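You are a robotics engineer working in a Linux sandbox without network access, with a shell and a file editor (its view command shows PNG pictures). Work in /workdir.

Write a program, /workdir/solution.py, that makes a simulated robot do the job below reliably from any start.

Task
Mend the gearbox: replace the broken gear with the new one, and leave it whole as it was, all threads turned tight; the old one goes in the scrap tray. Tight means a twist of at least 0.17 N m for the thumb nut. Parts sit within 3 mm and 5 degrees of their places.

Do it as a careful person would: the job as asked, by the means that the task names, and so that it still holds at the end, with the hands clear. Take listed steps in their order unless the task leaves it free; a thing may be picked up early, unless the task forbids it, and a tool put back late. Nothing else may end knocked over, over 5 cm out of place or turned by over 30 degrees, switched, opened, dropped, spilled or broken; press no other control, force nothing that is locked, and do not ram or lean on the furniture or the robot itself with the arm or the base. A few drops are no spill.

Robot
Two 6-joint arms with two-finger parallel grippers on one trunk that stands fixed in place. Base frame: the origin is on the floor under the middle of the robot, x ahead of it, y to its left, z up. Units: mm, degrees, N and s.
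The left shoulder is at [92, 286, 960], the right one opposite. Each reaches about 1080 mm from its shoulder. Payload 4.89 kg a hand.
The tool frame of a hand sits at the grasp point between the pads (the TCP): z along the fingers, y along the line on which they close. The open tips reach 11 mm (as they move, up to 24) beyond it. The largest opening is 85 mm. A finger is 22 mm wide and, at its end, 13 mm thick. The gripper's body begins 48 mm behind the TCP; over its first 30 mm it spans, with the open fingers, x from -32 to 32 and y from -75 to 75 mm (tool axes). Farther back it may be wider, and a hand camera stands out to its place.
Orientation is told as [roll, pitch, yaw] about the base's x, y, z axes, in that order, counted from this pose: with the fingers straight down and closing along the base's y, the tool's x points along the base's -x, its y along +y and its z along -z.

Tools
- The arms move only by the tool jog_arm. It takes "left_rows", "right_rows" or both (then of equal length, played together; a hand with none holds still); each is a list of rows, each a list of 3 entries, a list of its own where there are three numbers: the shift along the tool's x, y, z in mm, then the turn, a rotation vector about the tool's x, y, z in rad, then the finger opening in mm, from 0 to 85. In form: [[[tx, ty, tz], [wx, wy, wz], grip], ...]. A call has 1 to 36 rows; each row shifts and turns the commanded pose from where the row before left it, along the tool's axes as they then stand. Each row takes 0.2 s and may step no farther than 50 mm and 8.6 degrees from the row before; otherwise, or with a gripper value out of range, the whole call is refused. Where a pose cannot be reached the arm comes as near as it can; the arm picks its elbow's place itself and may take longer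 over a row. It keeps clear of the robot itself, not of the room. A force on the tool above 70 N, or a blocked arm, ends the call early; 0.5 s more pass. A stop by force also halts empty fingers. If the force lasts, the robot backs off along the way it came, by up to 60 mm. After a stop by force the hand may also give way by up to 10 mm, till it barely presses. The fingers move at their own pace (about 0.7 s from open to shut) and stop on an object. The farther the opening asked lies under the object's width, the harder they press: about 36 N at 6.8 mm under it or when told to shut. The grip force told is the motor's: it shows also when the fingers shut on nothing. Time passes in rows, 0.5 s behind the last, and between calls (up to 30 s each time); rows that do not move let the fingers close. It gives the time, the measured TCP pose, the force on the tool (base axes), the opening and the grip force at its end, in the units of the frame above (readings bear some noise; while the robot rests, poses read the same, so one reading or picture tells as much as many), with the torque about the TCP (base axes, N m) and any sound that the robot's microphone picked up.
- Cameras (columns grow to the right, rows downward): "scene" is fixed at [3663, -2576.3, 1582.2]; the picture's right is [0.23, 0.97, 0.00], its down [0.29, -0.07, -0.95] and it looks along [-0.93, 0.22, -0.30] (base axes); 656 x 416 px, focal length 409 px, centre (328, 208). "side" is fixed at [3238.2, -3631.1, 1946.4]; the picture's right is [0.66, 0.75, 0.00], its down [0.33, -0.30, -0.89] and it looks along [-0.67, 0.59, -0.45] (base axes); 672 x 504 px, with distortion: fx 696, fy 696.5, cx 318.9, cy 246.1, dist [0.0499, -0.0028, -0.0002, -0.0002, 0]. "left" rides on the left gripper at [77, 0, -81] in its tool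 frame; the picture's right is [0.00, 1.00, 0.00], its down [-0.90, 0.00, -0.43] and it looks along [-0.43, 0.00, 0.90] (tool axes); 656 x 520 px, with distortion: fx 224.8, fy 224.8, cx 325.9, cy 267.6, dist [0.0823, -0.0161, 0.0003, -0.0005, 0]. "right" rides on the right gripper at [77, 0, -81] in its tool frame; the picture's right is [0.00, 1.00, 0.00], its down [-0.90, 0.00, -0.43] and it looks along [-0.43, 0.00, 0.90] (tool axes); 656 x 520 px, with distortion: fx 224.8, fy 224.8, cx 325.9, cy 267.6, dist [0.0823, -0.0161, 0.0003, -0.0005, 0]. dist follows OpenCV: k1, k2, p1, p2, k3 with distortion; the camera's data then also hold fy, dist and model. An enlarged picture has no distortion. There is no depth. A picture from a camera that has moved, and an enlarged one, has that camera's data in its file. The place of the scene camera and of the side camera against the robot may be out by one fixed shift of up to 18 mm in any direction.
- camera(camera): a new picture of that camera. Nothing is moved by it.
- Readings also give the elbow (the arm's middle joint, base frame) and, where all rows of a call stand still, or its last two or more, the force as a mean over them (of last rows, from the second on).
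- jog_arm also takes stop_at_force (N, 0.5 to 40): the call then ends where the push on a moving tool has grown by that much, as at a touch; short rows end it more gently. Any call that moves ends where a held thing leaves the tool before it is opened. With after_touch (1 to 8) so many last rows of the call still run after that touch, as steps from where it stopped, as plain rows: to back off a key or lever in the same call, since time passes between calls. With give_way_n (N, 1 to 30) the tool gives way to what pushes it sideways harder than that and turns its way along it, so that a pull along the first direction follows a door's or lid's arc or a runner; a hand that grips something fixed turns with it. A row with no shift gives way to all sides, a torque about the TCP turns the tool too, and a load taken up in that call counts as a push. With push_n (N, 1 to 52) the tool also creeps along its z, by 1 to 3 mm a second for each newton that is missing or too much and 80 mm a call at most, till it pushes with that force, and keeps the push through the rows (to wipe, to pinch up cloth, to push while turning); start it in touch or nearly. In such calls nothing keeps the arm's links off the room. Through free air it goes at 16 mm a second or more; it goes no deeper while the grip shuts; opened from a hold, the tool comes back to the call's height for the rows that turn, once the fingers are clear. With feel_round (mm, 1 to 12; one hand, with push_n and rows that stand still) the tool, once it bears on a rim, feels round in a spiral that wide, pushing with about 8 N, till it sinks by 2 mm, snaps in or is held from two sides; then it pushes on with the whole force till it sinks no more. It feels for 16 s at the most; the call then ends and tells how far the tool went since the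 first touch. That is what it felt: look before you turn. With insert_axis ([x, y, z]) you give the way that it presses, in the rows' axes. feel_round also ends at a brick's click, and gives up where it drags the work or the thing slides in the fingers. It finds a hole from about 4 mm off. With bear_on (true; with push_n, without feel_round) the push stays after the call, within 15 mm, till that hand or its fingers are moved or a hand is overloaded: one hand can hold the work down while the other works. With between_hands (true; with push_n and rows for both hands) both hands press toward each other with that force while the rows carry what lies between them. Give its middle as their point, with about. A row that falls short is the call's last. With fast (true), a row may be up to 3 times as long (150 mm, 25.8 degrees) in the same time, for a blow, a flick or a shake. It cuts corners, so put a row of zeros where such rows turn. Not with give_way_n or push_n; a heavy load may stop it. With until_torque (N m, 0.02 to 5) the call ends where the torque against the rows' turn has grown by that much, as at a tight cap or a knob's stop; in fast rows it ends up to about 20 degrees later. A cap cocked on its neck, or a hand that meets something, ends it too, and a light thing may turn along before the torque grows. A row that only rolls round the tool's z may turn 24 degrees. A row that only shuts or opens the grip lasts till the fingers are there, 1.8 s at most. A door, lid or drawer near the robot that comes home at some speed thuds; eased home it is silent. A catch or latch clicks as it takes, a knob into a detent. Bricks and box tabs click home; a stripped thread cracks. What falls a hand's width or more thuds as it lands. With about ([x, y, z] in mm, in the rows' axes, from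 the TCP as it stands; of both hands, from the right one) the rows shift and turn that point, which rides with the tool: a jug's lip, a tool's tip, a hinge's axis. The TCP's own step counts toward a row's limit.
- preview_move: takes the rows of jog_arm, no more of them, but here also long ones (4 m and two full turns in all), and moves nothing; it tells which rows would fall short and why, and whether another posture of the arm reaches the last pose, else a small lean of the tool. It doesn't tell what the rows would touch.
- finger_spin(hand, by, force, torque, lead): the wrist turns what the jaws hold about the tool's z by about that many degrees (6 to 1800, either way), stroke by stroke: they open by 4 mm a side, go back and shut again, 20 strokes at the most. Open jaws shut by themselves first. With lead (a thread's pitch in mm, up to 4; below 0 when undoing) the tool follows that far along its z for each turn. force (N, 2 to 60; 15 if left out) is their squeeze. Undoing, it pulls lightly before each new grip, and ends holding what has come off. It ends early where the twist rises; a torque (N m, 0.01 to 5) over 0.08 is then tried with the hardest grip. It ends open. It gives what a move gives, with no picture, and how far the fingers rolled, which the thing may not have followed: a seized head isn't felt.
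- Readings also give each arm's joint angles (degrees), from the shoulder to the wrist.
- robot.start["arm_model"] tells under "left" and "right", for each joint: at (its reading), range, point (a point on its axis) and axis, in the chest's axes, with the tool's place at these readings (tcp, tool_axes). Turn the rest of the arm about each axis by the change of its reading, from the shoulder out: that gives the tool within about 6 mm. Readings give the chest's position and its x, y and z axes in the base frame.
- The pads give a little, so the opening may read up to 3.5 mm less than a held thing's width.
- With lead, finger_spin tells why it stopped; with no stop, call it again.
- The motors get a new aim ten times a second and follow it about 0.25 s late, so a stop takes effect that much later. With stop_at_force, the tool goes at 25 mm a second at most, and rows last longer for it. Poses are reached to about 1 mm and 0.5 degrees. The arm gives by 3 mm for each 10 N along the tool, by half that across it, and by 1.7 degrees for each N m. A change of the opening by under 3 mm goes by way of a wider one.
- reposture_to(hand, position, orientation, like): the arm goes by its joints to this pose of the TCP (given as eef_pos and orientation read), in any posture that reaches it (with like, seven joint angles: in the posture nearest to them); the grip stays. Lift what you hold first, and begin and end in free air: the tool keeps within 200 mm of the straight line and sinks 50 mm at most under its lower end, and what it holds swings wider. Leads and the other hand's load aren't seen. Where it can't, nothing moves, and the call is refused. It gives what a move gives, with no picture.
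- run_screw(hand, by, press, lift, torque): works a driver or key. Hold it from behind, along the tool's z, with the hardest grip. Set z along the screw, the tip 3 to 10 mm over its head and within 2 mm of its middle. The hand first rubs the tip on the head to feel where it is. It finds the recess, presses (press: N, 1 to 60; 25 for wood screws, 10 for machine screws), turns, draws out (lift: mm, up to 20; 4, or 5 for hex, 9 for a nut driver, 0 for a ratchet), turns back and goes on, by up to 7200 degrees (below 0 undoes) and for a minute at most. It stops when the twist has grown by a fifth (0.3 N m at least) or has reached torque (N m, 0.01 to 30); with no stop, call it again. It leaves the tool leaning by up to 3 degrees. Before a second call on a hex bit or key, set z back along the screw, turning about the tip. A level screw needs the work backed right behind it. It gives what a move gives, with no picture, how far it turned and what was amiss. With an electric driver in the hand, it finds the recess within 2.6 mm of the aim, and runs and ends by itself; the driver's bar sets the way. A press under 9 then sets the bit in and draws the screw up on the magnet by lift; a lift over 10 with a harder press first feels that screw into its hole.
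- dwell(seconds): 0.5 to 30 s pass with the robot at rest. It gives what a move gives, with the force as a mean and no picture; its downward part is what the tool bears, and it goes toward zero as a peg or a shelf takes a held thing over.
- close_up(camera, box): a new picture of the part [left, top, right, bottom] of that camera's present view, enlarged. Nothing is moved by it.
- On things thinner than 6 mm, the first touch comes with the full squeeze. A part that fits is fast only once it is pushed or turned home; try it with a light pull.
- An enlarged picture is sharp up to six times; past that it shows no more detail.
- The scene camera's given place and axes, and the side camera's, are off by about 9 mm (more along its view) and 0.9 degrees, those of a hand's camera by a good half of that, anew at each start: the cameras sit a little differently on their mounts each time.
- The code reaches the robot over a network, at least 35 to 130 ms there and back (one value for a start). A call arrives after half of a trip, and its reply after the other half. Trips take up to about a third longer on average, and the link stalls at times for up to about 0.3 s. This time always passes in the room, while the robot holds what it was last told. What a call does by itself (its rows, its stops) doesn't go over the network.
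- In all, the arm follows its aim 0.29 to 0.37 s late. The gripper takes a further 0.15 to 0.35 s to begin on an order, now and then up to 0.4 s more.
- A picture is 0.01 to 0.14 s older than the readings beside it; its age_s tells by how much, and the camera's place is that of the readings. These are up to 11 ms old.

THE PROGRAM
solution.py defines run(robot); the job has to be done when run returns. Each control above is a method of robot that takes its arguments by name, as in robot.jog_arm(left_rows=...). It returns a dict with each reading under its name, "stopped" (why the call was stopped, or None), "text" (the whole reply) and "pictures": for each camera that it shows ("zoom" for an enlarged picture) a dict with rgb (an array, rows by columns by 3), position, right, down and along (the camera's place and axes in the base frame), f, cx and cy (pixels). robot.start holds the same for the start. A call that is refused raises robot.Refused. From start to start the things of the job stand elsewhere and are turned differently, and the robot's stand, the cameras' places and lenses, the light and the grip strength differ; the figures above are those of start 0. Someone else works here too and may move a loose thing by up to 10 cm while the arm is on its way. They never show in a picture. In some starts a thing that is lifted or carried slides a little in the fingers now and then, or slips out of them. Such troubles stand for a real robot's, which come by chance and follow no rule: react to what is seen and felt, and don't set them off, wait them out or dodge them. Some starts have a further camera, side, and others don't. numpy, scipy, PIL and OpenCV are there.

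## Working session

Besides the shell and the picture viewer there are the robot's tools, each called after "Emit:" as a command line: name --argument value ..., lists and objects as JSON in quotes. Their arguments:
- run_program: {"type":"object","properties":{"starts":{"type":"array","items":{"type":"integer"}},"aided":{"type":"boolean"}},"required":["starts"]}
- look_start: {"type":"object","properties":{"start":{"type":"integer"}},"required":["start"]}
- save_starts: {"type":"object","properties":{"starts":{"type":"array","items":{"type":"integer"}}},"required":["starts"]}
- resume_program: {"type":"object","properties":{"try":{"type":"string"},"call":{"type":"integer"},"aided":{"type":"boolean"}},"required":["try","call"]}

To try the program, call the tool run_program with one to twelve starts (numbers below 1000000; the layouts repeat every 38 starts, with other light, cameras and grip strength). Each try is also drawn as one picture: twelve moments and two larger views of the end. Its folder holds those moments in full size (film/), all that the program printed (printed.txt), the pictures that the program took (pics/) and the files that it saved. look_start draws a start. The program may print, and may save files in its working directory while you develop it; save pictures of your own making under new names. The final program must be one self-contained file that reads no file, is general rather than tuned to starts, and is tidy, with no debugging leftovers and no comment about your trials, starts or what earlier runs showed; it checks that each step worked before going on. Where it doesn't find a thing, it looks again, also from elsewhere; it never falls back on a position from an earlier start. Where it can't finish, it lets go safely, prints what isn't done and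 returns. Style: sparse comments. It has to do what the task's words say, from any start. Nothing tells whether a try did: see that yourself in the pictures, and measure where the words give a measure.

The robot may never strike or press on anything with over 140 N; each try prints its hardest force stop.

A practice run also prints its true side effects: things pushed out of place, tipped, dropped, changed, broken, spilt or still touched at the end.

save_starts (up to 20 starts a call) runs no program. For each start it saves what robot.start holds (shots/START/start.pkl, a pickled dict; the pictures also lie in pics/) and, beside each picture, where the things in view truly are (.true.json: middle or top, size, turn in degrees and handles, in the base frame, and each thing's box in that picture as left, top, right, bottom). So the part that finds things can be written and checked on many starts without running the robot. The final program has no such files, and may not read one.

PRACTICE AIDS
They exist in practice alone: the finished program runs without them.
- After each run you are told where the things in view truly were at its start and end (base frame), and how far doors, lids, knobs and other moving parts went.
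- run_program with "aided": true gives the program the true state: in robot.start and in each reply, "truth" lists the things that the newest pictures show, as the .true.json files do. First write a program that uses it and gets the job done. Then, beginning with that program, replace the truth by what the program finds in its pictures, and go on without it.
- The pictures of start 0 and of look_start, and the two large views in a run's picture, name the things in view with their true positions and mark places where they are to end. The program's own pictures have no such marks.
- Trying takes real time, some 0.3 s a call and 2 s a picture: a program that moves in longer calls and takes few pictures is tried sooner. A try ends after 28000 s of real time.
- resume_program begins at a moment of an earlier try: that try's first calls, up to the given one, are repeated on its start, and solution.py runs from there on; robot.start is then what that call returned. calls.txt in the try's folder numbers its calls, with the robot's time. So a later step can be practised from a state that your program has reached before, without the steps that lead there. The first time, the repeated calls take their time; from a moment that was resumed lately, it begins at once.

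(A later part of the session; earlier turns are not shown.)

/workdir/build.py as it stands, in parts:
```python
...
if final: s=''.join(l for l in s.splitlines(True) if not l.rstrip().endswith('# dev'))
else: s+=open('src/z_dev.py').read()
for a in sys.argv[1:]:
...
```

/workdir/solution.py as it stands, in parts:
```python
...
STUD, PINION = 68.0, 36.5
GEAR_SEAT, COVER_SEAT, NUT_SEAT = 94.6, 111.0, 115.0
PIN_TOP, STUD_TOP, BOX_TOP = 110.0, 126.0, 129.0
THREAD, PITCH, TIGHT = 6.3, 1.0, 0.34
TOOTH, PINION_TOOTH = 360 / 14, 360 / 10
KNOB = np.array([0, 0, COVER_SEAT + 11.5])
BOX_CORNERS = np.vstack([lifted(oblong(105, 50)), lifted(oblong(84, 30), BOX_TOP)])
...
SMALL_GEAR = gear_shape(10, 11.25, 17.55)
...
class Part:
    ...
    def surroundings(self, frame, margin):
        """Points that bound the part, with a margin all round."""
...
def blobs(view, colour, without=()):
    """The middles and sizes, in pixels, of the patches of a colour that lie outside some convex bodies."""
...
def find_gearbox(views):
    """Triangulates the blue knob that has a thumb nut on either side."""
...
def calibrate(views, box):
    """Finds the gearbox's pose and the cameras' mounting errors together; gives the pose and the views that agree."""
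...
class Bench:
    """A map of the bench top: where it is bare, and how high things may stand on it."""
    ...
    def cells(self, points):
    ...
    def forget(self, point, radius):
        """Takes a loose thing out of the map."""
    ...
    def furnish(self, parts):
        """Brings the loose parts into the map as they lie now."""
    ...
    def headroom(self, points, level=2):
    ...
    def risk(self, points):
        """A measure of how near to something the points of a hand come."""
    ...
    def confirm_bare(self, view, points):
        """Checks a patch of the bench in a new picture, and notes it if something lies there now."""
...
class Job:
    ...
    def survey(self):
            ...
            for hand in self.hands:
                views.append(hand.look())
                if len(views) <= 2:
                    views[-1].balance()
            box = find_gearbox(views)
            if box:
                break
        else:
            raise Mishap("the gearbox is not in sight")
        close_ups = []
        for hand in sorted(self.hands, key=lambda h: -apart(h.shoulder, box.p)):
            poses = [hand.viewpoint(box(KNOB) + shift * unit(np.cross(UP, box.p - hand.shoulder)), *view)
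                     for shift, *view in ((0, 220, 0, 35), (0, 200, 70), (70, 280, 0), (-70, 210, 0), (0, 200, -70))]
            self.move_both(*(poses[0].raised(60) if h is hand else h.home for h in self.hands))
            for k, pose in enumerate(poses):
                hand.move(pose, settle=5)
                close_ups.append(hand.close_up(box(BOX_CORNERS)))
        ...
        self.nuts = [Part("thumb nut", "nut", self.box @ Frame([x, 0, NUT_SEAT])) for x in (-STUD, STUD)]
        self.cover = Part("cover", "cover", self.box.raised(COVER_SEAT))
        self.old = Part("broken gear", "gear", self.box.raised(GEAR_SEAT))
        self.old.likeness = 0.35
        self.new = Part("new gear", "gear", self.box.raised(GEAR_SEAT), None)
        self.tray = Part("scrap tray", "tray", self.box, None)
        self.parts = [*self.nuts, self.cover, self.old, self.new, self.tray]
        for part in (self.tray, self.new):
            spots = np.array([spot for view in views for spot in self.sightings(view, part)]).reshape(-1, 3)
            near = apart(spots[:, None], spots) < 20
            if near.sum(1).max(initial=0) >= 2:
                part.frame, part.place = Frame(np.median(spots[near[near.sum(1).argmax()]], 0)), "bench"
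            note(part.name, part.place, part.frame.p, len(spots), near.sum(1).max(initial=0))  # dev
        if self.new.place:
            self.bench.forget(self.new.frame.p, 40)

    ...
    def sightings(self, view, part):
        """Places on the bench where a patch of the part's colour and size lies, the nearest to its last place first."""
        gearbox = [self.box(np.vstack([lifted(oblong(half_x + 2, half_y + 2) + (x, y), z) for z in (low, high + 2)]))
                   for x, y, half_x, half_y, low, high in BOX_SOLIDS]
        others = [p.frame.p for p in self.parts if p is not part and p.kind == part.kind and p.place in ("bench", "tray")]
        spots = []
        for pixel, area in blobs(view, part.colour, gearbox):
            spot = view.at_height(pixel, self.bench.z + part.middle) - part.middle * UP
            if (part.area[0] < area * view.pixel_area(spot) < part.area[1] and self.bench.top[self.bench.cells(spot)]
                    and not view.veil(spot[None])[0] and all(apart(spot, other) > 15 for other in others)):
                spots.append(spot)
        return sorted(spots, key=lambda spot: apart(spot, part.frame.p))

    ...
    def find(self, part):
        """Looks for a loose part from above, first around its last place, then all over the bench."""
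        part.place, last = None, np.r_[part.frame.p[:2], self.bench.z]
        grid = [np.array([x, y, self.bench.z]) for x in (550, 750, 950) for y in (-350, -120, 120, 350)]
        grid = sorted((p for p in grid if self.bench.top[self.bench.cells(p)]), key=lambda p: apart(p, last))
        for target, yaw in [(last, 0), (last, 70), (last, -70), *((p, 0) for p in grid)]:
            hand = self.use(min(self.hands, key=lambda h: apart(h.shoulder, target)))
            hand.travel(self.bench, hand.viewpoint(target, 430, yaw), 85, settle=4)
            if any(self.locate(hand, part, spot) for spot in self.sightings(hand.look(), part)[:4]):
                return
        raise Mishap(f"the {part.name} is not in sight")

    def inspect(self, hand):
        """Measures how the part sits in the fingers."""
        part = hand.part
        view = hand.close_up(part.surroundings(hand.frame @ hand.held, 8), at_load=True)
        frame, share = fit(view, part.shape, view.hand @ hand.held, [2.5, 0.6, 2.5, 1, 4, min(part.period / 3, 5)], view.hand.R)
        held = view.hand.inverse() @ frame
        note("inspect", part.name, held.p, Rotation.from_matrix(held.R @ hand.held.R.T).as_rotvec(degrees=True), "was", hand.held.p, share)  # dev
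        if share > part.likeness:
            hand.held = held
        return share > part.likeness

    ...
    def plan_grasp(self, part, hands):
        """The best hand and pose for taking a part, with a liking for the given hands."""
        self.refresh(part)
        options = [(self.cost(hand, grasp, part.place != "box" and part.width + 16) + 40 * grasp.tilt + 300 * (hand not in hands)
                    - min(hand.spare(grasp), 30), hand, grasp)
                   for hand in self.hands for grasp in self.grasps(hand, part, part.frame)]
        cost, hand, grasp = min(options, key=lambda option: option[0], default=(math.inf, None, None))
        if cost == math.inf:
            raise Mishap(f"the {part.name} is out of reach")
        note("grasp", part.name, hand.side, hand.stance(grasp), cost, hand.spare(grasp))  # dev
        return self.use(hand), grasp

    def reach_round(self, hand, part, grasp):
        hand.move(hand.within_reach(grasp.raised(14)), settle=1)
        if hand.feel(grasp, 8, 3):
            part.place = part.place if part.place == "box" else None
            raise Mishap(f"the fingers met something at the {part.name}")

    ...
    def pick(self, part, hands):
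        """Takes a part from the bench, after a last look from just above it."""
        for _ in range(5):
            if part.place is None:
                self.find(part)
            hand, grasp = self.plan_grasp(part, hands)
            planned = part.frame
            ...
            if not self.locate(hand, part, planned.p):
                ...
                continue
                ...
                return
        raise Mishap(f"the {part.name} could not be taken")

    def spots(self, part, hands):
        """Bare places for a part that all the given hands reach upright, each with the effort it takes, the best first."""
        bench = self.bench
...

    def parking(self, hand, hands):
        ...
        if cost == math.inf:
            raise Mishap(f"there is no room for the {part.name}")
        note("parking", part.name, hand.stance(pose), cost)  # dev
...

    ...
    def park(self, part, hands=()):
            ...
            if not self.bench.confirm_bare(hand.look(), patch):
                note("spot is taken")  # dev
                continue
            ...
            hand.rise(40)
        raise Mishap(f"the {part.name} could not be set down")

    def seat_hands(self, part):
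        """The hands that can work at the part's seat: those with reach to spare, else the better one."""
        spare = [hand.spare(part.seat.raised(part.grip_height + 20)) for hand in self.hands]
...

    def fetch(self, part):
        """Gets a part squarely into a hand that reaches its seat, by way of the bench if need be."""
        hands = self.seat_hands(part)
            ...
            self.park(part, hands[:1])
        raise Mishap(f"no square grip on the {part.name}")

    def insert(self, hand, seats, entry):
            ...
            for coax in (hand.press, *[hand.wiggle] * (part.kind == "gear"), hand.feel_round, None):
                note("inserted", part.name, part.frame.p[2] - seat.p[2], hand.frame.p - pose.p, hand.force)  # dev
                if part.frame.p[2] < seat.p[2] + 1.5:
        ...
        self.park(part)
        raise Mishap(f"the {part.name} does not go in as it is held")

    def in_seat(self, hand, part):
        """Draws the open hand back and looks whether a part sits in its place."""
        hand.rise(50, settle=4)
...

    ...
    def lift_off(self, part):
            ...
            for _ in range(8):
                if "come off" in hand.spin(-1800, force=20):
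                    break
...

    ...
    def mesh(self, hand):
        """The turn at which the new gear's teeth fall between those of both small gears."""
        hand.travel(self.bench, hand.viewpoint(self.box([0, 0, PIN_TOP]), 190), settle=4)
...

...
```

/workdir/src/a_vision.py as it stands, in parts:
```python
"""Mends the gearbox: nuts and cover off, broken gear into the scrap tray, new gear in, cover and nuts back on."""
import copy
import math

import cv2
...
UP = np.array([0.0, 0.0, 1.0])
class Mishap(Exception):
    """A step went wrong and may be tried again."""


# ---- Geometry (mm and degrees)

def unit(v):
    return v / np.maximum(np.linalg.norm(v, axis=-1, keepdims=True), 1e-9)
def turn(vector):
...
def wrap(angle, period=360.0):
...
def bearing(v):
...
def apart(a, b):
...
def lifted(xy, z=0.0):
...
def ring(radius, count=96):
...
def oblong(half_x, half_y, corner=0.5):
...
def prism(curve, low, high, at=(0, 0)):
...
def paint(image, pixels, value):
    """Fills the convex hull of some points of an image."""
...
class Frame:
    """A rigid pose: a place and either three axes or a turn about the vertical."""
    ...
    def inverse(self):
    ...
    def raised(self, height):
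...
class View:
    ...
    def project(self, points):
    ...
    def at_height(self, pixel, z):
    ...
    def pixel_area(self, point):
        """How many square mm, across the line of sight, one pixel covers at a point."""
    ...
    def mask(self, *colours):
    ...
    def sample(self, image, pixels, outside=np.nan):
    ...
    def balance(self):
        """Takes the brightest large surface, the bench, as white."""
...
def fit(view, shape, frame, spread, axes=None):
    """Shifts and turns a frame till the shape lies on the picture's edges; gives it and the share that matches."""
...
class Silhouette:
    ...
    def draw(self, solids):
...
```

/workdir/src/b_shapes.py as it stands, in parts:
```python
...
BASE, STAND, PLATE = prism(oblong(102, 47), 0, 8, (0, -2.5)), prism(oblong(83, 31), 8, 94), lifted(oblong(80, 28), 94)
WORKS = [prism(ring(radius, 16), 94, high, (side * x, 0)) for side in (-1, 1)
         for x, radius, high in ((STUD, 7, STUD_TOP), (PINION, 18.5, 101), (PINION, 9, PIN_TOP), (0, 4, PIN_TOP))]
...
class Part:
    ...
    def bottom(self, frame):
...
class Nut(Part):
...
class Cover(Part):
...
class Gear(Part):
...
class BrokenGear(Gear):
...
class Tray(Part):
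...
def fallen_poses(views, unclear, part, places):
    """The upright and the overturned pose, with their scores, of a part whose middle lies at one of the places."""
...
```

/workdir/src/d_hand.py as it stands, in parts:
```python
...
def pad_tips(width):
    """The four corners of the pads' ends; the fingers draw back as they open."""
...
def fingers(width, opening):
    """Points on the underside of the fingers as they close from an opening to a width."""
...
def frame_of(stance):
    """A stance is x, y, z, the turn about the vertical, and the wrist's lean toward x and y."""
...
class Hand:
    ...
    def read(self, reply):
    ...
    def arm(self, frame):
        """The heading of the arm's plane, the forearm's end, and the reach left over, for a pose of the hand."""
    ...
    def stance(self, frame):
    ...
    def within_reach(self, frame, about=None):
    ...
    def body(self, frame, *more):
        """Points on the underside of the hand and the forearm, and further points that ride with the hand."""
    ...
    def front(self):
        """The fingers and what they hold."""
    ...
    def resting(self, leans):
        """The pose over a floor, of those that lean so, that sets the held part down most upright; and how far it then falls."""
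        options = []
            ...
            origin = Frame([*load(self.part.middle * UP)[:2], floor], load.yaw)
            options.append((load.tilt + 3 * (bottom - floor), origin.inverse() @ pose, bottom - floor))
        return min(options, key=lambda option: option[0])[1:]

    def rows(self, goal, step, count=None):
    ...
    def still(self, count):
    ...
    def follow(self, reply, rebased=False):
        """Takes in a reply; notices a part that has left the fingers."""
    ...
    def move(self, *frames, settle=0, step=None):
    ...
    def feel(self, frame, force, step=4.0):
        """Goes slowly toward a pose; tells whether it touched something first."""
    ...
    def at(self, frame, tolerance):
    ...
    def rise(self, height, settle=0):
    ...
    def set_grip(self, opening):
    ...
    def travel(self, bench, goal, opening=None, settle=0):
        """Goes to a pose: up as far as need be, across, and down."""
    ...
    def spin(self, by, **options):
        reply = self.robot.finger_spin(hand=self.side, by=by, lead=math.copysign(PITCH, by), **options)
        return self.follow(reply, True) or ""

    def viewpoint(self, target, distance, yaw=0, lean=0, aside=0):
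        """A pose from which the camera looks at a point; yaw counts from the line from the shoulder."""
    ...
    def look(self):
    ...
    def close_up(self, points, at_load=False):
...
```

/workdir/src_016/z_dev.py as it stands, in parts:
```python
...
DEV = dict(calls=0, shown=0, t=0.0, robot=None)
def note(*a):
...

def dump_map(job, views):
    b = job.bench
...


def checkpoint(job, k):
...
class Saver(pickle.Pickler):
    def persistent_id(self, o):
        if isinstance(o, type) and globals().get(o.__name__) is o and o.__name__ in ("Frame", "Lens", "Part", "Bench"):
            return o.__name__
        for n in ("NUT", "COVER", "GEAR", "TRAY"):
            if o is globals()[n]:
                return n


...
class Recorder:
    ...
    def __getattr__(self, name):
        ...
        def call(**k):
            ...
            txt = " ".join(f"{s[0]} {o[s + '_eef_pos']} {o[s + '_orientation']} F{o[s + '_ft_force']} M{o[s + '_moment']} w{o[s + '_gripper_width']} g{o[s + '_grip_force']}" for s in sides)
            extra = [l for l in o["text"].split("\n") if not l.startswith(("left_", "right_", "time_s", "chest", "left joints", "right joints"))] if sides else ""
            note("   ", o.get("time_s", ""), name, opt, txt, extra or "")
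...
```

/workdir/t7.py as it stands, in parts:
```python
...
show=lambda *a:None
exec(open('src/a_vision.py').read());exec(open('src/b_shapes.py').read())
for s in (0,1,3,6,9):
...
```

```bash
cd /workdir && cat > src/e_job.py <<'E'


# ---- Looking for things

class Lookout:
    """Knows the bench and where the parts are, and looks for them with the hands' cameras."""

    def __init__(self, robot):
        self.robot = robot
        self.hands = [Hand(robot, "left"), Hand(robot, "right")]
        self.box = self.bench = None

    def move_both(self, *frames):
        goals = [hand.stance(frame) for hand, frame in zip(self.hands, frames)]
        count = max(len(copy.copy(hand).rows(goal, 45)) for hand, goal in zip(self.hands, goals))
        reply = self.robot.jog_arm(**{hand.side + "_rows": hand.rows(goal, 45, count) + hand.still(2)
                                      for hand, goal in zip(self.hands, goals)})
        for hand in self.hands:
            hand.follow(reply)

    def use(self, hand):
        for other in self.hands:
            if other is not hand and np.linalg.norm(other.frame.p - other.home.p) > 10:
                other.travel(self.bench, other.home)
        return hand

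    def nearest(self, point):
        return min(self.hands, key=lambda hand: apart(hand.shoulder, point))

    def lying(self, but=None):
        return [part for part in self.parts if part.place not in (None, "hand") and part is not but]

    def refresh(self, but=None):
        self.bench.furnish(self.lying(but))

    def measure_box(self, box, views):
        """Takes close looks at the gearbox with both hands; gives its pose if enough of them agree."""
        close_ups = []
        for hand in sorted(self.hands, key=lambda h: -apart(h.shoulder, box.p)):
            poses = [hand.viewpoint(box(KNOB) + shift * unit(np.cross(UP, box.p - hand.shoulder)), *view)
                     for shift, *view in ((0, 220, 0, 35), (0, 200, 70), (70, 280, 0), (-70, 210, 0), (0, 200, -70))]
            self.move_both(*(poses[0].raised(60) if h is hand else h.home for h in self.hands))
            for k, pose in enumerate(poses):
                hand.move(pose, settle=5)
                close_ups.append(hand.close_up(box(BOX_CORNERS)))
                if k in (1, 2, 4):
                    views.append(hand.look())
            hand.rise(60)
        box, agreeing = calibrate(close_ups, box)
        note("box", box.p, box.yaw, len(agreeing), [h.lens.error for h in self.hands])  # dev
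        return box if all(sum(view.lens is hand.lens for view in agreeing) >= 2 for hand in self.hands) else None

    def survey(self):
        views = []
        for x, y, z, yaw, lean in ((600, 230, 1120, 0, 20), (600, 300, 1150, -25, 25), (520, 170, 1150, 20, 30), (680, 200, 1150, 0, 15)):
            self.move_both(*(frame_of([x, y * hand.sign, z, yaw * hand.sign, -lean, 0]) for hand in self.hands))
            for hand in self.hands:
                views.append(hand.look())
                if len(views) <= 2:
                    views[-1].balance()
            rough = find_gearbox(views)
            self.box = rough and self.measure_box(rough, views)
            if self.box:
                break
        else:
            raise Lost("the gearbox is not in sight")
        self.bench = Bench(self.box, views)
        dump_map(self, views)  # dev
        self.nuts = [Nut(self.box @ Frame([x, 0, NUT_SEAT])) for x in (-STUD, STUD)]
        self.cover = Cover(self.box.raised(COVER_SEAT))
        self.old, self.new = BrokenGear(self.box.raised(GEAR_SEAT)), Gear(self.box.raised(GEAR_SEAT), None)
        self.tray = Tray(self.box, None)
        self.parts = [*self.nuts, self.cover, self.old, self.new, self.tray]
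        for part in (self.tray, self.new):
            spots = np.array([spot for view in views for spot in self.sightings(view, part)]).reshape(-1, 3)
            near = apart(spots[:, None], spots) < 20
            if near.sum(1).max(initial=0) >= 2:
                part.frame, part.place = Frame(np.median(spots[near[near.sum(1).argmax()]], 0)), "bench"
            note(part.name, part.place, part.frame.p, len(spots), near.sum(1).max(initial=0))  # dev
        for part in (self.tray, self.new):
            if part is self.tray or part.place is None:
                self.find(part)
            self.bench.forget(part)

    def sightings(self, view, part):
        """Places on the bench where a patch of the part's colour and size lies, the nearest to its last place first."""
        gearbox = [self.box(solid) for solid in (STAND, np.vstack(WORKS), *[BASE] * isinstance(part, Gear))]
        others = [p.frame.p for p in self.lying(part) if p.place != "box" and p is not self.tray and part is not self.tray]
        spots = []
        for pixel, area in blobs(view, part.colours[0], gearbox):
            spot = view.at_height(pixel, self.bench.z + part.middle) - part.middle * UP
            if (part.area[0] < area * view.pixel_area(spot) < part.area[1] and self.bench.top[self.bench.cells(spot)]
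                    and not view.veil(spot[None])[0] and all(apart(spot, other) > 12 for other in others)):
                spots.append(spot)
        return sorted(spots, key=lambda spot: apart(spot, part.frame.p))

    def locate(self, hand, part, guess):
        """Takes a close look at a place on the bench; notes the part's pose if it stands upright there."""
        view = hand.close_up(guess + prism(ring(part.radius + 15, 12), 0, 25))
        for spot in sorted(self.sightings(view, part), key=lambda spot: apart(spot, guess))[:2] + [guess] * (part is self.tray):
            slack = 12 if part is self.tray else 2.5
            frame, share = fit(view, part.shape, Frame(spot, part.frame.yaw), [slack, slack, 0, 0, 0, part.period / 3])
            note("locate", part.name, frame.p, frame.yaw, "blob", spot - frame.p, "was", part.frame.p - frame.p, share)  # dev
            if share > part.likeness:
                part.frame, part.place = frame, "bench"
                return True
        return False

    def viewpoints(self, hand, target, distance):
        """Three safe poses with a free line of sight to a point, from directions well apart."""
        options, chosen = [], []
        for extra, yaw, aside in itertools.product((0, 90), (0, 45, -45, 90, -90), (-1.1, 0, 1.1)):
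            pose = hand.viewpoint(target, distance + extra, yaw, aside=aside)
            sight = (pose @ hand.mount).p - target
            blocked = (self.bench.headroom(target + np.linspace(0.15, 1, 25)[:, None] * sight, 0) < 8).sum()
            if self.bench.headroom(hand.body(pose, fingers(85, 85))).min() > 20 and hand.spare(pose) > 0:
                options.append((0.4 * blocked + extra / 300 + abs(yaw) / 500, unit(sight), pose))
        while options and len(chosen) < 3:
            chosen.append(min(options, key=lambda o: o[0] + max((2 * o[1] @ c[1] for c in chosen), default=o[1][2])))
        return [pose for _, _, pose in chosen]

    def unclear(self, view, part):
        """The pixels in which something else could be taken for the part."""
        image = np.zeros(view.size[::-1], np.uint8)
        for solid, value in ((BASE, 1), (STAND, 1), (PLATE, 0)):
            paint(image, view.project(self.box(solid)), value)
        covered = self.cover.place == "box"
        solids = [self.box(solid) for solid in WORKS if not covered]
        solids += [p.frame(solid) for p in self.lying(part) for solid in p.solids
                   if p not in (self.tray, self.cover) and not (covered and p.place == "box" and isinstance(p, Gear))]
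        for solid in solids:
            paint(image, view.project(solid + 2 * unit(solid - solid.mean(0))), 1)
        return image

    def examine(self, part, frame, half_x, half_y, height):
        """Looks into a space from three sides; notes the part's pose, whatever it is, if it lies there."""
        places = frame(np.mgrid[-half_x:half_x + 1:4.0, -half_y:half_y + 1:4.0, 5:height:4.0].reshape(3, -1).T)
        hand, views = self.use(self.nearest(frame.p)), []
        for pose in self.viewpoints(hand, frame.p + 10 * UP, 220 + part.radius):
            hand.travel(self.bench, pose, 85, settle=5)
            views.append(hand.close_up(frame(prism(oblong(half_x + part.radius, half_y + part.radius), 0, height + 10))))
        keep_examined(self, part, views, places)  # dev
        found = views and fallen_poses(views, [self.unclear(view, part) for view in views], part, places)
        if not found:
            return False

        def gap(pose):
            return abs(part.bottom(pose) - self.bench.z - self.bench.heights[0][self.bench.cells(pose.p)])

        pose = max(found, key=lambda f: f[1] * (1 - 0.04 * min(gap(f[0]), 4) - f[0].tilt / 9000))[0]
        yaw = part.frame.yaw + wrap(pose.yaw - part.frame.yaw, 180)
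        offset = pose.p - part.seat.p
        if (pose.tilt < 8 and apart(pose.p, part.seat.p) < 3 and -3 < offset[2] < 9
                and (part is not self.cover or abs(wrap(yaw - part.seat.yaw, 180)) < 5)):
            part.frame, part.place = part.seat.raised(max(offset[2] - 1, 0)), "box"
        elif pose.tilt < 10 and gap(pose) < 2.5 and pose.p[2] < self.bench.z + 2.5:
            part.frame, part.place = Frame([*pose.p[:2], self.bench.z], yaw), "bench"
        else:
            part.frame, part.place = pose @ Frame([0, 0, 0], round(wrap(yaw - pose.yaw))), "astray"
        note("examined", part.name, part.place, part.frame(part.middle * UP), "axis", pose.R[:, 2], pose.tilt, yaw, "gap", gap(pose))  # dev
        return True

    def find(self, part):
        """Looks for a part around its last place, on top of the gearbox, and then all over the bench."""
        part.place, last = None, np.r_[part.frame.p[:2], self.bench.z]
        self.refresh()
        grid = [np.array([x, y, self.bench.z]) for x in (550, 750, 950) for y in (-350, -120, 120, 350)]
        grid = sorted((p for p in grid if self.bench.top[self.bench.cells(p)]), key=lambda p: apart(p, last))
        tried, cluttered = [], []
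        for k, (target, yaw) in enumerate([(last, 0), (last, 70), (last, -70), *((p, 0) for p in grid)]):
            hand = self.use(self.nearest(target))
            hand.travel(self.bench, hand.viewpoint(target, 430, yaw), 85, settle=4)
            for spot in self.sightings(hand.look(), part)[:5]:
                note("sighting", part.name, spot, self.bench.fixed[self.bench.cells(spot)])  # dev
                if part is self.tray:
                    self.locate(hand, part, spot)
                elif all(apart(spot, other) > 15 for other in tried[-8:]):
                    tried.append(spot)
                    if self.bench.fixed[self.bench.cells(spot)] > 10:
                        cluttered.append(spot)
                    else:
                        self.examine(part, Frame(spot), 28, 28, 40)
                if part.place:
                    return
            if k == 0 and part is not self.tray and self.examine(part, self.box.raised(94), 88, 36, 50):
                return
        if not any(self.examine(part, Frame(spot), 36, 36, 90) for spot in sorted(cluttered, key=lambda p: apart(p, last))[:8]):
            raise Lost(f"the {part.name} is not in sight")

    def inspect(self, hand):
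        """Measures how the part sits in the fingers."""
        part = hand.part
        view = hand.close_up(part.surroundings(hand.frame @ hand.held, 8), at_load=True)
        frame, share = fit(view, part.shape, view.hand @ hand.held, [2.5, 0.6, 2.5, 1, 4, min(part.period / 3, 5)], view.hand.R)
        held = view.hand.inverse() @ frame
        note("inspect", part.name, held.p, Rotation.from_matrix(held.R @ hand.held.R.T).as_rotvec(degrees=True), "was", hand.held.p, share)  # dev
        if share > part.likeness:
            hand.held = held
        return share > part.likeness

    def in_seat(self, hand, part):
        """Draws the open hand back and looks whether a part sits in its place."""
        hand.rise(50, settle=4)
        for yaw in (None, 60, -60):
            if yaw:
                hand.travel(self.bench, hand.viewpoint(part.seat.p, 170, yaw), settle=4)
            view = hand.close_up(part.surroundings(part.seat, 12))
            frame, share = fit(view, part.shape, Frame(part.seat.p, part.frame.yaw), [0.4, 0.4, 3, 2, 2, min(part.period / 3, 10)])
            note("seat", part.name, frame.p - part.seat.p, frame.tilt, wrap(frame.yaw - part.seat.yaw, part.period), share)  # dev
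            if share > 0.5 and -2.5 < frame.p[2] - part.seat.p[2] < 3.5 and frame.tilt < 4:
                part.frame = Frame(part.seat.p, frame.yaw)
                return True
        return False

    def mesh(self, hand):
        """The turn at which the new gear's teeth fall between those of both small gears."""
        hand.travel(self.bench, hand.viewpoint(self.box([0, 0, PIN_TOP]), 190), settle=4)
        view = hand.close_up(self.box(lifted(oblong(62, 28), PIN_TOP - 8)))
        phases = []
        for x in (-PINION, PINION):
            gap_inward = self.box @ Frame([x, 0, GEAR_SEAT], PINION_TOOTH / 2)
            frame, share = fit(view, SMALL_GEAR, gap_inward, [0.4, 0.4, 0.5, 0, 0, PINION_TOOTH / 3])
            note("pinion", frame.p - gap_inward.p, wrap(frame.yaw - gap_inward.yaw, PINION_TOOTH), share)  # dev
            if share > 0.4:
                phases.append(np.exp(-2j * np.pi * (frame.yaw - gap_inward.yaw) / PINION_TOOTH))
        return self.box.yaw + np.angle(sum(phases)) / (2 * np.pi) * TOOTH
E
cat > src/f_handling.py <<'E'


# ---- Taking things up and setting them down

LEANS = (0, 12, -12, 24, -24, 36, -36, 48, -48, 57, -57)


class Handler(Lookout):
    def holder(self, part):
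        return next(hand for hand in self.hands if hand.part is part)

    def seat_hands(self, part):
        """The hands that can work at the part's seat: those with reach to spare, else the better one."""
        spare = [hand.spare(part.seat.raised(part.grip_height + 20)) for hand in self.hands]
        return [hand for hand, reach in zip(self.hands, spare) if reach >= min(max(spare), 15)]

    def cost(self, hand, frame, *points):
        """How unfit a pose is: out of reach, near to things, leaning along the arm, or with the wrist near its stop."""
        twist = hand.twist(frame)
        if hand.spare(frame) < 3 or twist > 173:
            return math.inf
        along_arm = abs(frame.R[:, 2] @ turn(UP * hand.arm(frame)[0])[:, 0])
        return self.bench.risk(hand.body(frame, *points)) + twist / 20 + 60 * along_arm

    def square_grasps(self, hand, part):
        """Poses that hold an upright part as it must be held to go into its seat, each with its drawback."""
        if part is self.cover:
            holds = [Frame(part.grip_height * UP, yaw) for yaw in (-90, 90)]
            return [(hand.twist(part.seat @ hold) / 10, part.frame @ hold) for hold in holds]
        step = 180 if isinstance(part, Gear) and part.place == "box" else 15
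        return [(0, Frame(part.frame.p + part.grip_height * UP, self.box.yaw + yaw)) for yaw in range(0, 360, step)]

    def loose_grasps(self, hand, part):
        """Poses that hold a part however it lies, the fingers staying above it's lowest point; each with drawback and width."""
        axis, floor, heading = part.frame.R[:, 2], part.bottom(part.frame), bearing(part.frame.p - hand.shoulder)
        for point, width, step, level in part.grips:
            tips = pad_tips(width)
            for yaw, lean in itertools.product(range(0, 360, step), LEANS):
                across = (turn(UP * (heading + yaw)) if step < 180 else part.frame.R @ turn(UP * yaw))[:, 1]
                across = unit(across - (across @ axis) * axis)
                up = unit(UP - across[2] * across)
                R = np.c_[np.cross(across, up), across, up] @ turn([0, lean, 0])
                for depth, aside in ((7, 0), (5, 0), (5, 5), (3.5, 0), (3.5, 7), (2.3, 8.3)):
                    grasp = Frame(part.frame(point) - R @ [aside * np.sign(lean), 0, tips[0, 2] + depth], R)
                    if grasp(tips)[:, 2].min() > floor + 1 and part.frame.inverse()(grasp(tips))[:, 2].min() > level:
                        break
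                else:
                    continue
                held = grasp.inverse() @ part.frame
                if abs(across[2]) < 0.7 and held(part.hull)[:, 2].max() < 42:
                    righting = 0 if part is self.old else 5 * max(0, held.tilt - 40)
                    yield 400 + 2 * grasp.tilt + 150 * abs(across[2]) - 10 * depth + 2 * width + righting, grasp, width

    def plan_grasp(self, part, hands):
        """The best hand, pose and width for taking a part, with a liking for the given hands; and whether the hold is square."""
        self.refresh(part)
        options = []
        for hand in self.hands:
            grasps = [(*grasp, part.width, True) for grasp in self.square_grasps(hand, part) if part.place != "astray"]
            if part.place != "box":
                grasps += [(*grasp, False) for grasp in self.loose_grasps(hand, part)]
            for drawback, grasp, width, square in grasps:
                failures = sum(np.linalg.norm(grasp.p - missed.p) < 8 and np.trace(grasp.R.T @ missed.R) > 2.7 for missed in part.missed)
                cost = self.cost(hand, grasp, *[fingers(width, width + 16)] * (part.place != "box"))
                options.append((cost + drawback + 150 * failures + (300 if square else 60) * (hand not in hands)
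                                - min(hand.spare(grasp.raised(12)), 30), hand, grasp, width, square))
        self.refresh()
        cost, hand, grasp, width, square = min(options, key=lambda option: option[0], default=[math.inf] * 5)
        if cost == math.inf:
            raise Lost(f"the {part.name} is out of reach")
        note("grasp", part.name, hand.side, hand.stance(grasp), "cost", cost, "spare", hand.spare(grasp), width, square)  # dev
        return self.use(hand), grasp, width, square

    def miss(self, part, grasp, why):
        part.missed.append(grasp)
        part.place = None
        raise Mishap(f"the {part.name} was not taken: {why}")

    def reach_round(self, hand, part, grasp, height=14):
        above = hand.within_reach(grasp.raised(height))
        hand.move(above, settle=1)
        if not hand.at(above, 5):
            self.miss(part, grasp, "the arm fell short")
        if hand.feel(grasp, 8, 3) and not hand.at(grasp, 3):
            self.miss(part, grasp, "the fingers met something")

    def shut_and_lift(self, hand, part, width, square, height):
        grasp = hand.frame
        hand.set_grip(0)
        if abs(hand.width - width) > max(3, width / 4):
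            hand.set_grip(width + 14)
            self.miss(part, grasp, "the fingers missed it")
        hand.part, hand.span, hand.square, part.place = part, hand.width, square, "hand"
        hand.held = hand.frame.inverse() @ part.frame
        hand.held.p[1] = 0
        self.refresh()
        if hand.feel(hand.within_reach(frame_of(hand.aim).raised(height)), 20, 4):
            self.let_go(hand, None)
            self.miss(part, grasp, "it is stuck")
        hand.rise(12)

    def let_go(self, hand, place):
        part, hand.part = hand.part, None
        part.frame, part.place = hand.frame @ hand.held, place
        hand.set_grip(hand.span + 14)
        self.refresh()

    def lift_off(self, part):
        """Takes a part out of the gearbox, unscrewing it if it is a nut."""
        hand, grasp, width, _ = self.plan_grasp(part, self.seat_hands(part))
        hand.travel(self.bench, hand.within_reach(grasp.raised(35)), width + 14)
        self.reach_round(hand, part, grasp)
        if isinstance(part, Nut):
            for _ in range(8):
                stopped, _ = hand.spin(-1800, force=20)
                if "come off" in stopped or "nothing" in stopped:
                    break
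            part.frame = Frame(hand.frame.p - part.grip_height * UP, hand.frame.yaw)
            if "come off" not in stopped:
                self.miss(part, grasp, "it did not come off its thread")
        self.shut_and_lift(hand, part, width, True, 8 if isinstance(part, Nut) else 18)

    def pick(self, part, hands):
        """Takes up a loose part; one on the bench after a last look, which may call the attempt off."""
        hand, grasp, width, square = self.plan_grasp(part, hands)
        if part.place == "bench":
            planned = part.frame
            lookout = hand.within_reach(grasp.raised(48)) if grasp.tilt < 40 else hand.viewpoint(planned.p, 260)
            hand.travel(self.bench, lookout, width + 16, settle=4)
            if not self.locate(hand, part, planned.p):
                part.place = None
                return
            swing = wrap(part.frame.yaw - planned.yaw, 180) if part is self.cover else 0
            if apart(part.frame.p, planned.p) > 10 or abs(swing) > 8:
                return
            grasp = Frame(part.frame.p, swing) @ Frame(grasp.p - planned.p, grasp.R)
        if not square:
            hand.travel(self.bench, hand.within_reach(grasp.raised(48)), width + 16)
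        self.reach_round(hand, part, grasp, 14 if square else 28)
        self.shut_and_lift(hand, part, width, square, 10)

    def take(self, part, hands):
        for _ in range(8):
            if part.place == "hand":
                return self.holder(part)
            if part.place is None:
                self.find(part)
            elif part.place == "box":
                self.lift_off(part)
            else:
                self.pick(part, hands)
        raise Mishap(f"the {part.name} could not be taken")

    def spots(self, part, hands):
        """Bare places for a part that all the given hands reach upright, each with the effort it takes, the best first."""
        bench = self.bench
        points = bench.points[::3, ::3][bench.room[::3, ::3] > 25]
        points = points[np.all([np.abs(apart(points, hand.shoulder) - 640) < 245 for hand in hands], 0)]
        spots = []
        for yaw in (0, 90, -90) if part is self.cover else (0,):
            rim = bench.cells(points[:, None] + Frame([0, 0, 0], part.seat.yaw + yaw)(part.footprint))
            room, edge = bench.room[rim].min(1), bench.edge[rim].min(1)
            effort = (apart(points, part.seat.p) + 0.3 * apart(points, hands[0].shoulder) + abs(yaw) / 3
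                      + 4 * np.clip(40 - room, 0, 40) + 1.5 * np.clip(100 - edge, 0, 100))
            spots += [(effort[k], Frame(points[k], part.seat.yaw + yaw)) for k in np.flatnonzero(room >= 10)]
        return sorted(spots, key=lambda spot: spot[0])

    def parking(self, hand, hands):
        """Where to set the held part down, leaving room for the cover if that is still to come."""
        part, rest = hand.part, hand.resting(range(-60, 61))
        self.refresh()
        if self.cover.place == "box" and self.old.place == "box":
            for _, spot in self.spots(self.cover, self.seat_hands(self.cover)[:1])[:1]:
                self.bench.furnish([*self.lying(), Cover(spot)])
        spots = self.spots(part, [hand, *hands])
        options = [(effort + self.cost(hand, turned @ rest, fingers(hand.span, hand.span + 16)), turned)
                   for effort, spot in spots[:30] + spots[30:400:12]
                   for yaw in range(0, 360, 360 if part is self.cover else 30) for turned in [spot @ Frame([0, 0, 0], yaw)]]
        self.refresh()
        cost, spot = min(options, key=lambda option: option[0], default=(math.inf, None))
        if cost == math.inf:
            raise Mishap(f"there is no room for the {part.name}")
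        note("parking", part.name, hand.stance(spot @ rest), cost, "tilt", (rest @ hand.held).tilt, "fall", part.bottom(rest @ hand.held))  # dev
        return spot

    def set_down(self, hand, pose):
        """Lowers the held part till it touches or the fingers can go no lower; tells whether it may be let go."""
        above = hand.within_reach(pose.raised(14))
        hand.move(above)
        if not hand.at(above, 5):
            return False
        touched = hand.feel(pose.raised(-7 if hand.square else -1), 3, 1.5)
        return not hand.square or touched and hand.frame.p[2] < pose.p[2] + 7

    def park(self, part, hands=()):
        """Sets the held part on the bench, as upright as the hold allows."""
        hand = self.use(self.holder(part))
        for _ in range(6):
            spot = self.parking(hand, hands)
            patch = spot(np.vstack([part.footprint, part.footprint + 10 * unit(part.footprint)]))
            hand.travel(self.bench, hand.within_reach((spot @ hand.resting(range(-60, 61))).raised(75)), settle=3)
            sure = hand.square and self.inspect(hand)
            if not self.bench.confirm_bare(hand.look(), patch):
                note("spot is taken")  # dev
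                continue
            if self.set_down(hand, spot @ hand.resting(range(-60, 61))):
                self.let_go(hand, "bench" if sure else None)
                part.frame = Frame([*part.frame.p[:2], self.bench.z], part.frame.yaw)
                return hand.rise(35)
            self.bench.bare[self.bench.cells(patch)] = False
            hand.rise(40)
        raise Mishap(f"the {part.name} could not be set down")

    def fetch(self, part):
        """Gets a part squarely into a hand that reaches its seat, by way of the bench if need be."""
        hands = self.seat_hands(part)
        for _ in range(8):
            hand = self.take(part, hands)
            if hand in hands and hand.square and hand.held.tilt < 4:
                return hand
            self.park(part, hands[:1])
        raise Mishap(f"no square grip on the {part.name}")

    def insert(self, hand, seats, top):
        """Lowers the held part into one of the seats, over a pin or studs that end at the height top."""
        part, is_gear = hand.part, isinstance(hand.part, Gear)
        options = [(self.cost(hand, pose) + 30 * abs(pose.R[:, 1] @ self.box.R[:, 0]) * is_gear, k)
                   for k, pose in enumerate(seat @ hand.held.inverse() for seat in seats)]
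        seat = seats[min(options)[1]]
        entry = self.box.p[2] + top - seat.p[2]
        hand.travel(self.bench, hand.within_reach((seat @ hand.held.inverse()).raised(entry + 14)), settle=4)
        for attempt in range(3):
            if not self.inspect(hand) or hand.held.tilt > 5:
                break
            pose = seat @ hand.held.inverse()
            hand.move(pose.raised(entry + 4), step=3, settle=2)
            hand.aim[:3] = hand.frame.p
            hand.feel(pose.raised(-4), 8, 1.0)
            coaxing = [hand.press, *[hand.wiggle] * is_gear]
            if attempt or part is not self.cover:
                coaxing += [hand.feel_round, *[hand.wiggle] * is_gear]
            while part.frame.p[2] > seat.p[2] + 1.8 and coaxing:
                note("inserting", part.name, part.frame.p[2] - seat.p[2], hand.frame.p - pose.p, hand.force)  # dev
                coaxing.pop(0)()
            note("inserted", part.name, part.frame.p[2] - seat.p[2], hand.frame.p - pose.p, hand.force)  # dev
            if part.frame.p[2] < seat.p[2] + 1.8:
                return
            hand.move(hand.within_reach(pose.raised(entry + 14)), step=5, settle=3)
        self.park(part)
        part.place = None
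        raise Mishap(f"the {part.name} does not go in as it is held")
E
cat > src/g_job.py <<'E'


# ---- The job

class Job(Handler):
    def put_aside(self, part):
        for _ in range(8):
            if part.place is None:
                self.find(part)
            if part.place == "bench":
                return
            self.take(part, self.seat_hands(part))
            self.park(part)
        raise Mishap(f"the {part.name} does not come to stand on the bench")

    def tray_poses(self, hand):
        """Poses that bring the held gear to the middle of the tray's floor, leaning as far as the reach asks."""
        floor, rest, poses = self.tray.frame.p + Tray.floor * UP, hand.resting([0]), []
        for yaw in range(0, 360, 30):
            pose = hand.within_reach((Frame(floor, yaw) @ rest).raised(70), floor + 70 * UP).raised(-70)
            poses.append(pose.raised(floor[2] - pose(hand.front())[:, 2].min()))
        return sorted((p for p in poses if p.tilt < 36), key=lambda p: self.cost(hand, p, fingers(hand.span, hand.span + 14)))

    def lay_in_tray(self, hand):
        part = hand.part
        for _ in range(4):
            poses, planned = self.tray_poses(hand), self.tray.frame.p
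            if not poses:
                break
            hand.travel(self.bench, poses[0].raised(70), settle=3)
            if not (self.locate(hand, self.tray, planned)
                    or any(self.locate(hand, self.tray, spot) for spot in self.sightings(hand.look(), self.tray)[:2])):
                break
            self.refresh()
            if apart(self.tray.frame.p, planned) < 12:
                pose = Frame(poses[0].p + self.tray.frame.p - planned, poses[0].R)
                hand.move(pose.raised(40))
                if not self.set_down(hand, pose):
                    break
                self.let_go(hand, "tray")
                hand.rise(60, settle=3)
                view = hand.close_up(self.tray.surroundings(self.tray.frame, 10))
                middle, around = (view.project(Frame(part.frame.p)(lifted(ring(radius, 24), 4))) for radius in (12, 32))
                note("in tray", view.sample(view.mask("dull"), middle, 0).mean(), view.sample(view.mask("red"), around, 0).mean())  # dev
                if view.sample(view.mask("dull"), middle, 0).mean() < 0.5 or view.sample(view.mask("red"), around, 0).mean() < 0.4:
                    part.place = None
                return
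        self.park(part, [self.nearest(self.tray.frame.p)])

    def scrap(self, part):
        for _ in range(6):
            if part.place is None:
                self.find(part)
            if part.place in ("bench", "astray"):
                self.find(self.tray)
                if self.tray.holds(part.frame(part.middle * UP)):
                    part.place = "tray"
            if part.place != "tray":
                self.lay_in_tray(self.take(part, [self.nearest(self.tray.frame.p)]))
            if part.place == "tray":
                return
        raise Mishap("the broken gear did not get into the tray")

    def put_in(self, part, seats, top):
        hand = self.fetch(part)
        self.insert(hand, seats, top)
        self.let_go(hand, "box")
        return hand

    def confirm(self, hand, part):
        if not self.in_seat(hand, part):
            part.place = None
            raise Mishap(f"the {part.name} does not sit right")

    def fit_gear(self, part):
        self.put_aside(part)
        part.seat = Frame(part.seat.p, self.mesh(self.use(self.seat_hands(part)[0])))
        self.confirm(self.put_in(part, [part.seat @ Frame([0, 0, 0], k * TOOTH) for k in range(14)], PIN_TOP), part)

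    def fit_cover(self, part):
        self.confirm(self.put_in(part, [part.seat], STUD_TOP), part)

    def screw_on(self, part):
        hand = self.put_in(part, [Frame(part.seat.p + THREAD * UP, yaw) for yaw in range(0, 360, 30)], STUD_TOP)
        hand.move(Frame(part.seat.p + (THREAD + part.grip_height) * UP, hand.frame.yaw), settle=2)
        rolled = 0
        for torque in (TIGHT,) * 4 + (0.8 * TIGHT,) * 2:
            stopped, angle = hand.spin(1800, force=15, torque=torque)
            rolled += angle
            if "rose to the torque" in stopped or "nothing" in stopped:
                break
        note("rolled", rolled)  # dev
        if "rose to the torque" not in stopped or rolled < 0.75 * 360 * THREAD / PITCH:
            part.place = None
            raise Mishap("the thumb nut did not run down tight")
        self.confirm(hand, part)

    def back_off(self):
        for hand in self.hands:
            hand.aim = hand.stance(hand.frame)
            if hand.frame.p[2] < self.bench.z + 200:
                if not hand.part:
                    hand.set_grip(max(hand.grip, 30))
                hand.rise(35)

    def attempt(self, step, *arguments):
        """Does a step, going on after mishaps from wherever the things then are; tells whether it is done."""
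        searches = 0
        for k in range(12):
            try:
                if k and self.bench:
                    self.back_off()
                step(*arguments)
                return True
            except (Mishap, self.robot.Refused) as mishap:
                print(f"Mishap: {mishap}")
                note("MISHAP", mishap)  # dev
                searches += isinstance(mishap, Lost)
                if searches == 2:
                    break
        return False

    def withdraw(self):
        """Sets down whatever is still held and takes the hands away."""
        self.back_off()
        for hand in self.hands:
            if hand.part:
                self.park(hand.part)
        self.use(None)

    def work(self, first=0):
        """Gives the steps that are not done."""
        if not first and not self.attempt(self.survey):
            return ["everything: the gearbox, the new gear or the tray was not found"]
        steps = [("taking off the first thumb nut", self.put_aside, self.nuts[0]),
                 ("taking off the second thumb nut", self.put_aside, self.nuts[1]),
                 ("taking off the cover", self.put_aside, self.cover),
                 ("putting the broken gear in the scrap tray", self.scrap, self.old),
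                 ("fitting the new gear", self.fit_gear, self.new),
                 ("fitting the cover", self.fit_cover, self.cover),
                 ("tightening the first thumb nut", self.screw_on, self.nuts[0]),
                 ("tightening the second thumb nut", self.screw_on, self.nuts[1])]
        del steps[:first]  # dev
        checkpoint(self, 8 - len(steps))  # dev
        while steps and self.attempt(*steps[0][1:]):
            del steps[0]
            checkpoint(self, 8 - len(steps))  # dev
        self.attempt(self.withdraw)
        return [name for name, _, _ in steps]


def run(robot):
    undone = Job(robot).work()
    print("Not done: " + "; ".join(undone) if undone else "The gearbox is mended.")
E
python - <<'E'
def sub(path, old, new, count=1):
    s=open(path).read(); assert s.count(old)>=1, (path, old[:60]); open(path,'w').write(s.replace(old,new,count))
sub('src/a_vision.py','import copy\n','import copy\nimport itertools\n')
sub('src/a_vision.py','''    """A step went wrong and may be tried again."""
''','''    """A step went wrong and may be tried again."""


class Lost(Mishap):
    """A thing is out of sight or out of reach."""
''')
sub('src/d_hand.py','''that sets the held part down most upright; and how far it then falls."""''','''that sets the held part down most upright and from least high."""''')
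sub('src/d_hand.py','origin.inverse() @ pose, bottom - floor))','origin.inverse() @ pose))')
sub('src/d_hand.py','return min(options, key=lambda option: option[0])[1:]','return min(options, key=lambda option: option[0])[1]')
sub('src/d_hand.py','''        return self.follow(reply, True) or ""''','''        return self.follow(reply, True) or "", abs(reply["fingers rolled"])''')
sub('src/f_handling.py',"above it's lowest","above its lowest")
s=open('src/z_dev.py').read()
s=s.replace('''        if isinstance(o, type) and globals().get(o.__name__) is o and o.__name__ in ("Frame", "Lens", "Part", "Bench"):
            return o.__name__
        for n in ("NUT", "COVER", "GEAR", "TRAY"):
            if o is globals()[n]:
                return n
''','''        if isinstance(o, type) and globals().get(o.__name__) is o and o.__name__ in ("Frame", "Lens", "Nut", "Cover", "Gear", "BrokenGear", "Tray", "Bench", "View"):
            return o.__name__
''')
s=s.replace('''def dump_map(''','''SIL = []


def show_silhouettes(sils, solids, frame, score, agreement):
    tiles = []
    for s in sils:
        im = np.stack([s.view.sample(s.view.rgb[..., c].astype(np.float32), s.spots, 0).reshape(s.SIZE, -1) for c in (2, 1, 0)], -1)
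        im = (255 * (im / 255) ** 0.7).astype(np.uint8)
        vt = np.repeat((127 + 100 * s.votes).astype(np.uint8)[..., None], 3, -1)
        cs, _ = cv2.findContours(s.draw(solids), cv2.RETR_EXTERNAL, cv2.CHAIN_APPROX_NONE)
        for t in (im, vt):
            t = np.ascontiguousarray(t); cv2.drawContours(t, cs, -1, (0, 255, 0) if t is im else (0, 0, 255), 1); tiles.append(t)
    im = np.hstack(tiles)
    cv2.putText(im, f"{frame.tilt:.0f} {score:.0f} {agreement:.2f}", (3, 12), 0, 0.45, (0, 255, 255), 1)
    note("silhouette", frame.p, frame.tilt, score, agreement)
    SIL.append(im)
    if len(SIL) == 2:
        cv2.imwrite(f"sil_{DEV['calls']:03d}.jpg", np.vstack(SIL)); del SIL[:]


def keep_examined(job, part, views, places):
    pics = [dict(rgb=cv2.imencode(".png", v.rgb)[1], position=v.given.p, right=v.given.R[:, 0], down=v.given.R[:, 1], along=v.given.R[:, 2],
                 f=v.f[0], fy=v.f[1], cx=v.centre[0] + .5, cy=v.centre[1] + .5, dist=v.dist) for v in views]
    bench = copy.copy(job.bench); bench.points = None; bench.heights = bench.heights[:1]; bench.room = bench.edge = bench.fixed = None
    state = dict((a, b) for a, b in job.__dict__.items() if a not in ("robot", "hands")); state["bench"] = bench
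    with open(f"exam_{DEV['calls']:03d}.pkl", "wb") as f:
        Saver(f).dump(dict(job=state, part=part, pics=pics, lenses=[v.lens for v in views], places=places.astype(np.float32)))


def dump_map(''')
s=s.replace('''            extra = [l for l''','''            if name == "finger_spin" and not DEV.get("keys"): DEV["keys"] = 1; note("keys", list(o))
            extra = [l for l''')
open('src/z_dev.py','w').write(s)
E
python build.py && python -m pyflakes solution.py 2>/dev/null | head; grep -n "fingers rolled\|fingers_rolled" lib*.py x*.py | head -3
```

```text
1649 lines
```

Emit:
run_program --starts '[4]' --aided true

```text
start 4: the program ran to its end; ended at 1108 s after 205 calls; force stops 0; side effects: none; picture: runs/019_start4/film.png
truly, at the start (base frame, mm): small gear middle [840.0, -14.0, 842.0], turned -72.0 degrees; small gear middle [840.0, -87.0, 842.0], turned -72.0 degrees; new gear middle [846.0, -198.0, 747.0], turned -118.0 degrees; gear cover middle [840.0, -50.0, 860.0], turned -90.0 degrees; thumb nut middle [840.0, 18.0, 862.0], turned -90.0 degrees; thumb nut middle [840.0, -118.0, 862.0], turned -90.0 degrees; broken gear middle [840.0, -50.0, 842.0], turned -90.0 degrees; scrap top [903.0, 176.0, 744.0], turned -82.0 degrees; orange ball middle [838.0, -432.0, 765.0], turned 179.0 degrees; ball dish middle [838.0, -432.0, 749.0], turned -84.0 degrees
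truly, at the end (base frame, mm): small gear middle [840.0, -14.0, 842.0], turned -72.0 degrees; small gear middle [840.0, -87.0, 842.0], turned -72.0 degrees; new gear middle [840.0, -50.0, 842.0], turned -117.0 degrees; gear cover middle [839.0, -50.0, 860.0], turned -90.0 degrees; thumb nut middle [840.0, 18.0, 862.0], turned -116.0 degrees; thumb nut middle [840.0, -118.0, 862.0], turned -151.0 degrees; broken gear middle [901.0, 175.0, 751.0], turned 90.0 degrees; scrap top [903.0, 176.0, 744.0], turned -82.0 degrees
The gearbox is mended.
```

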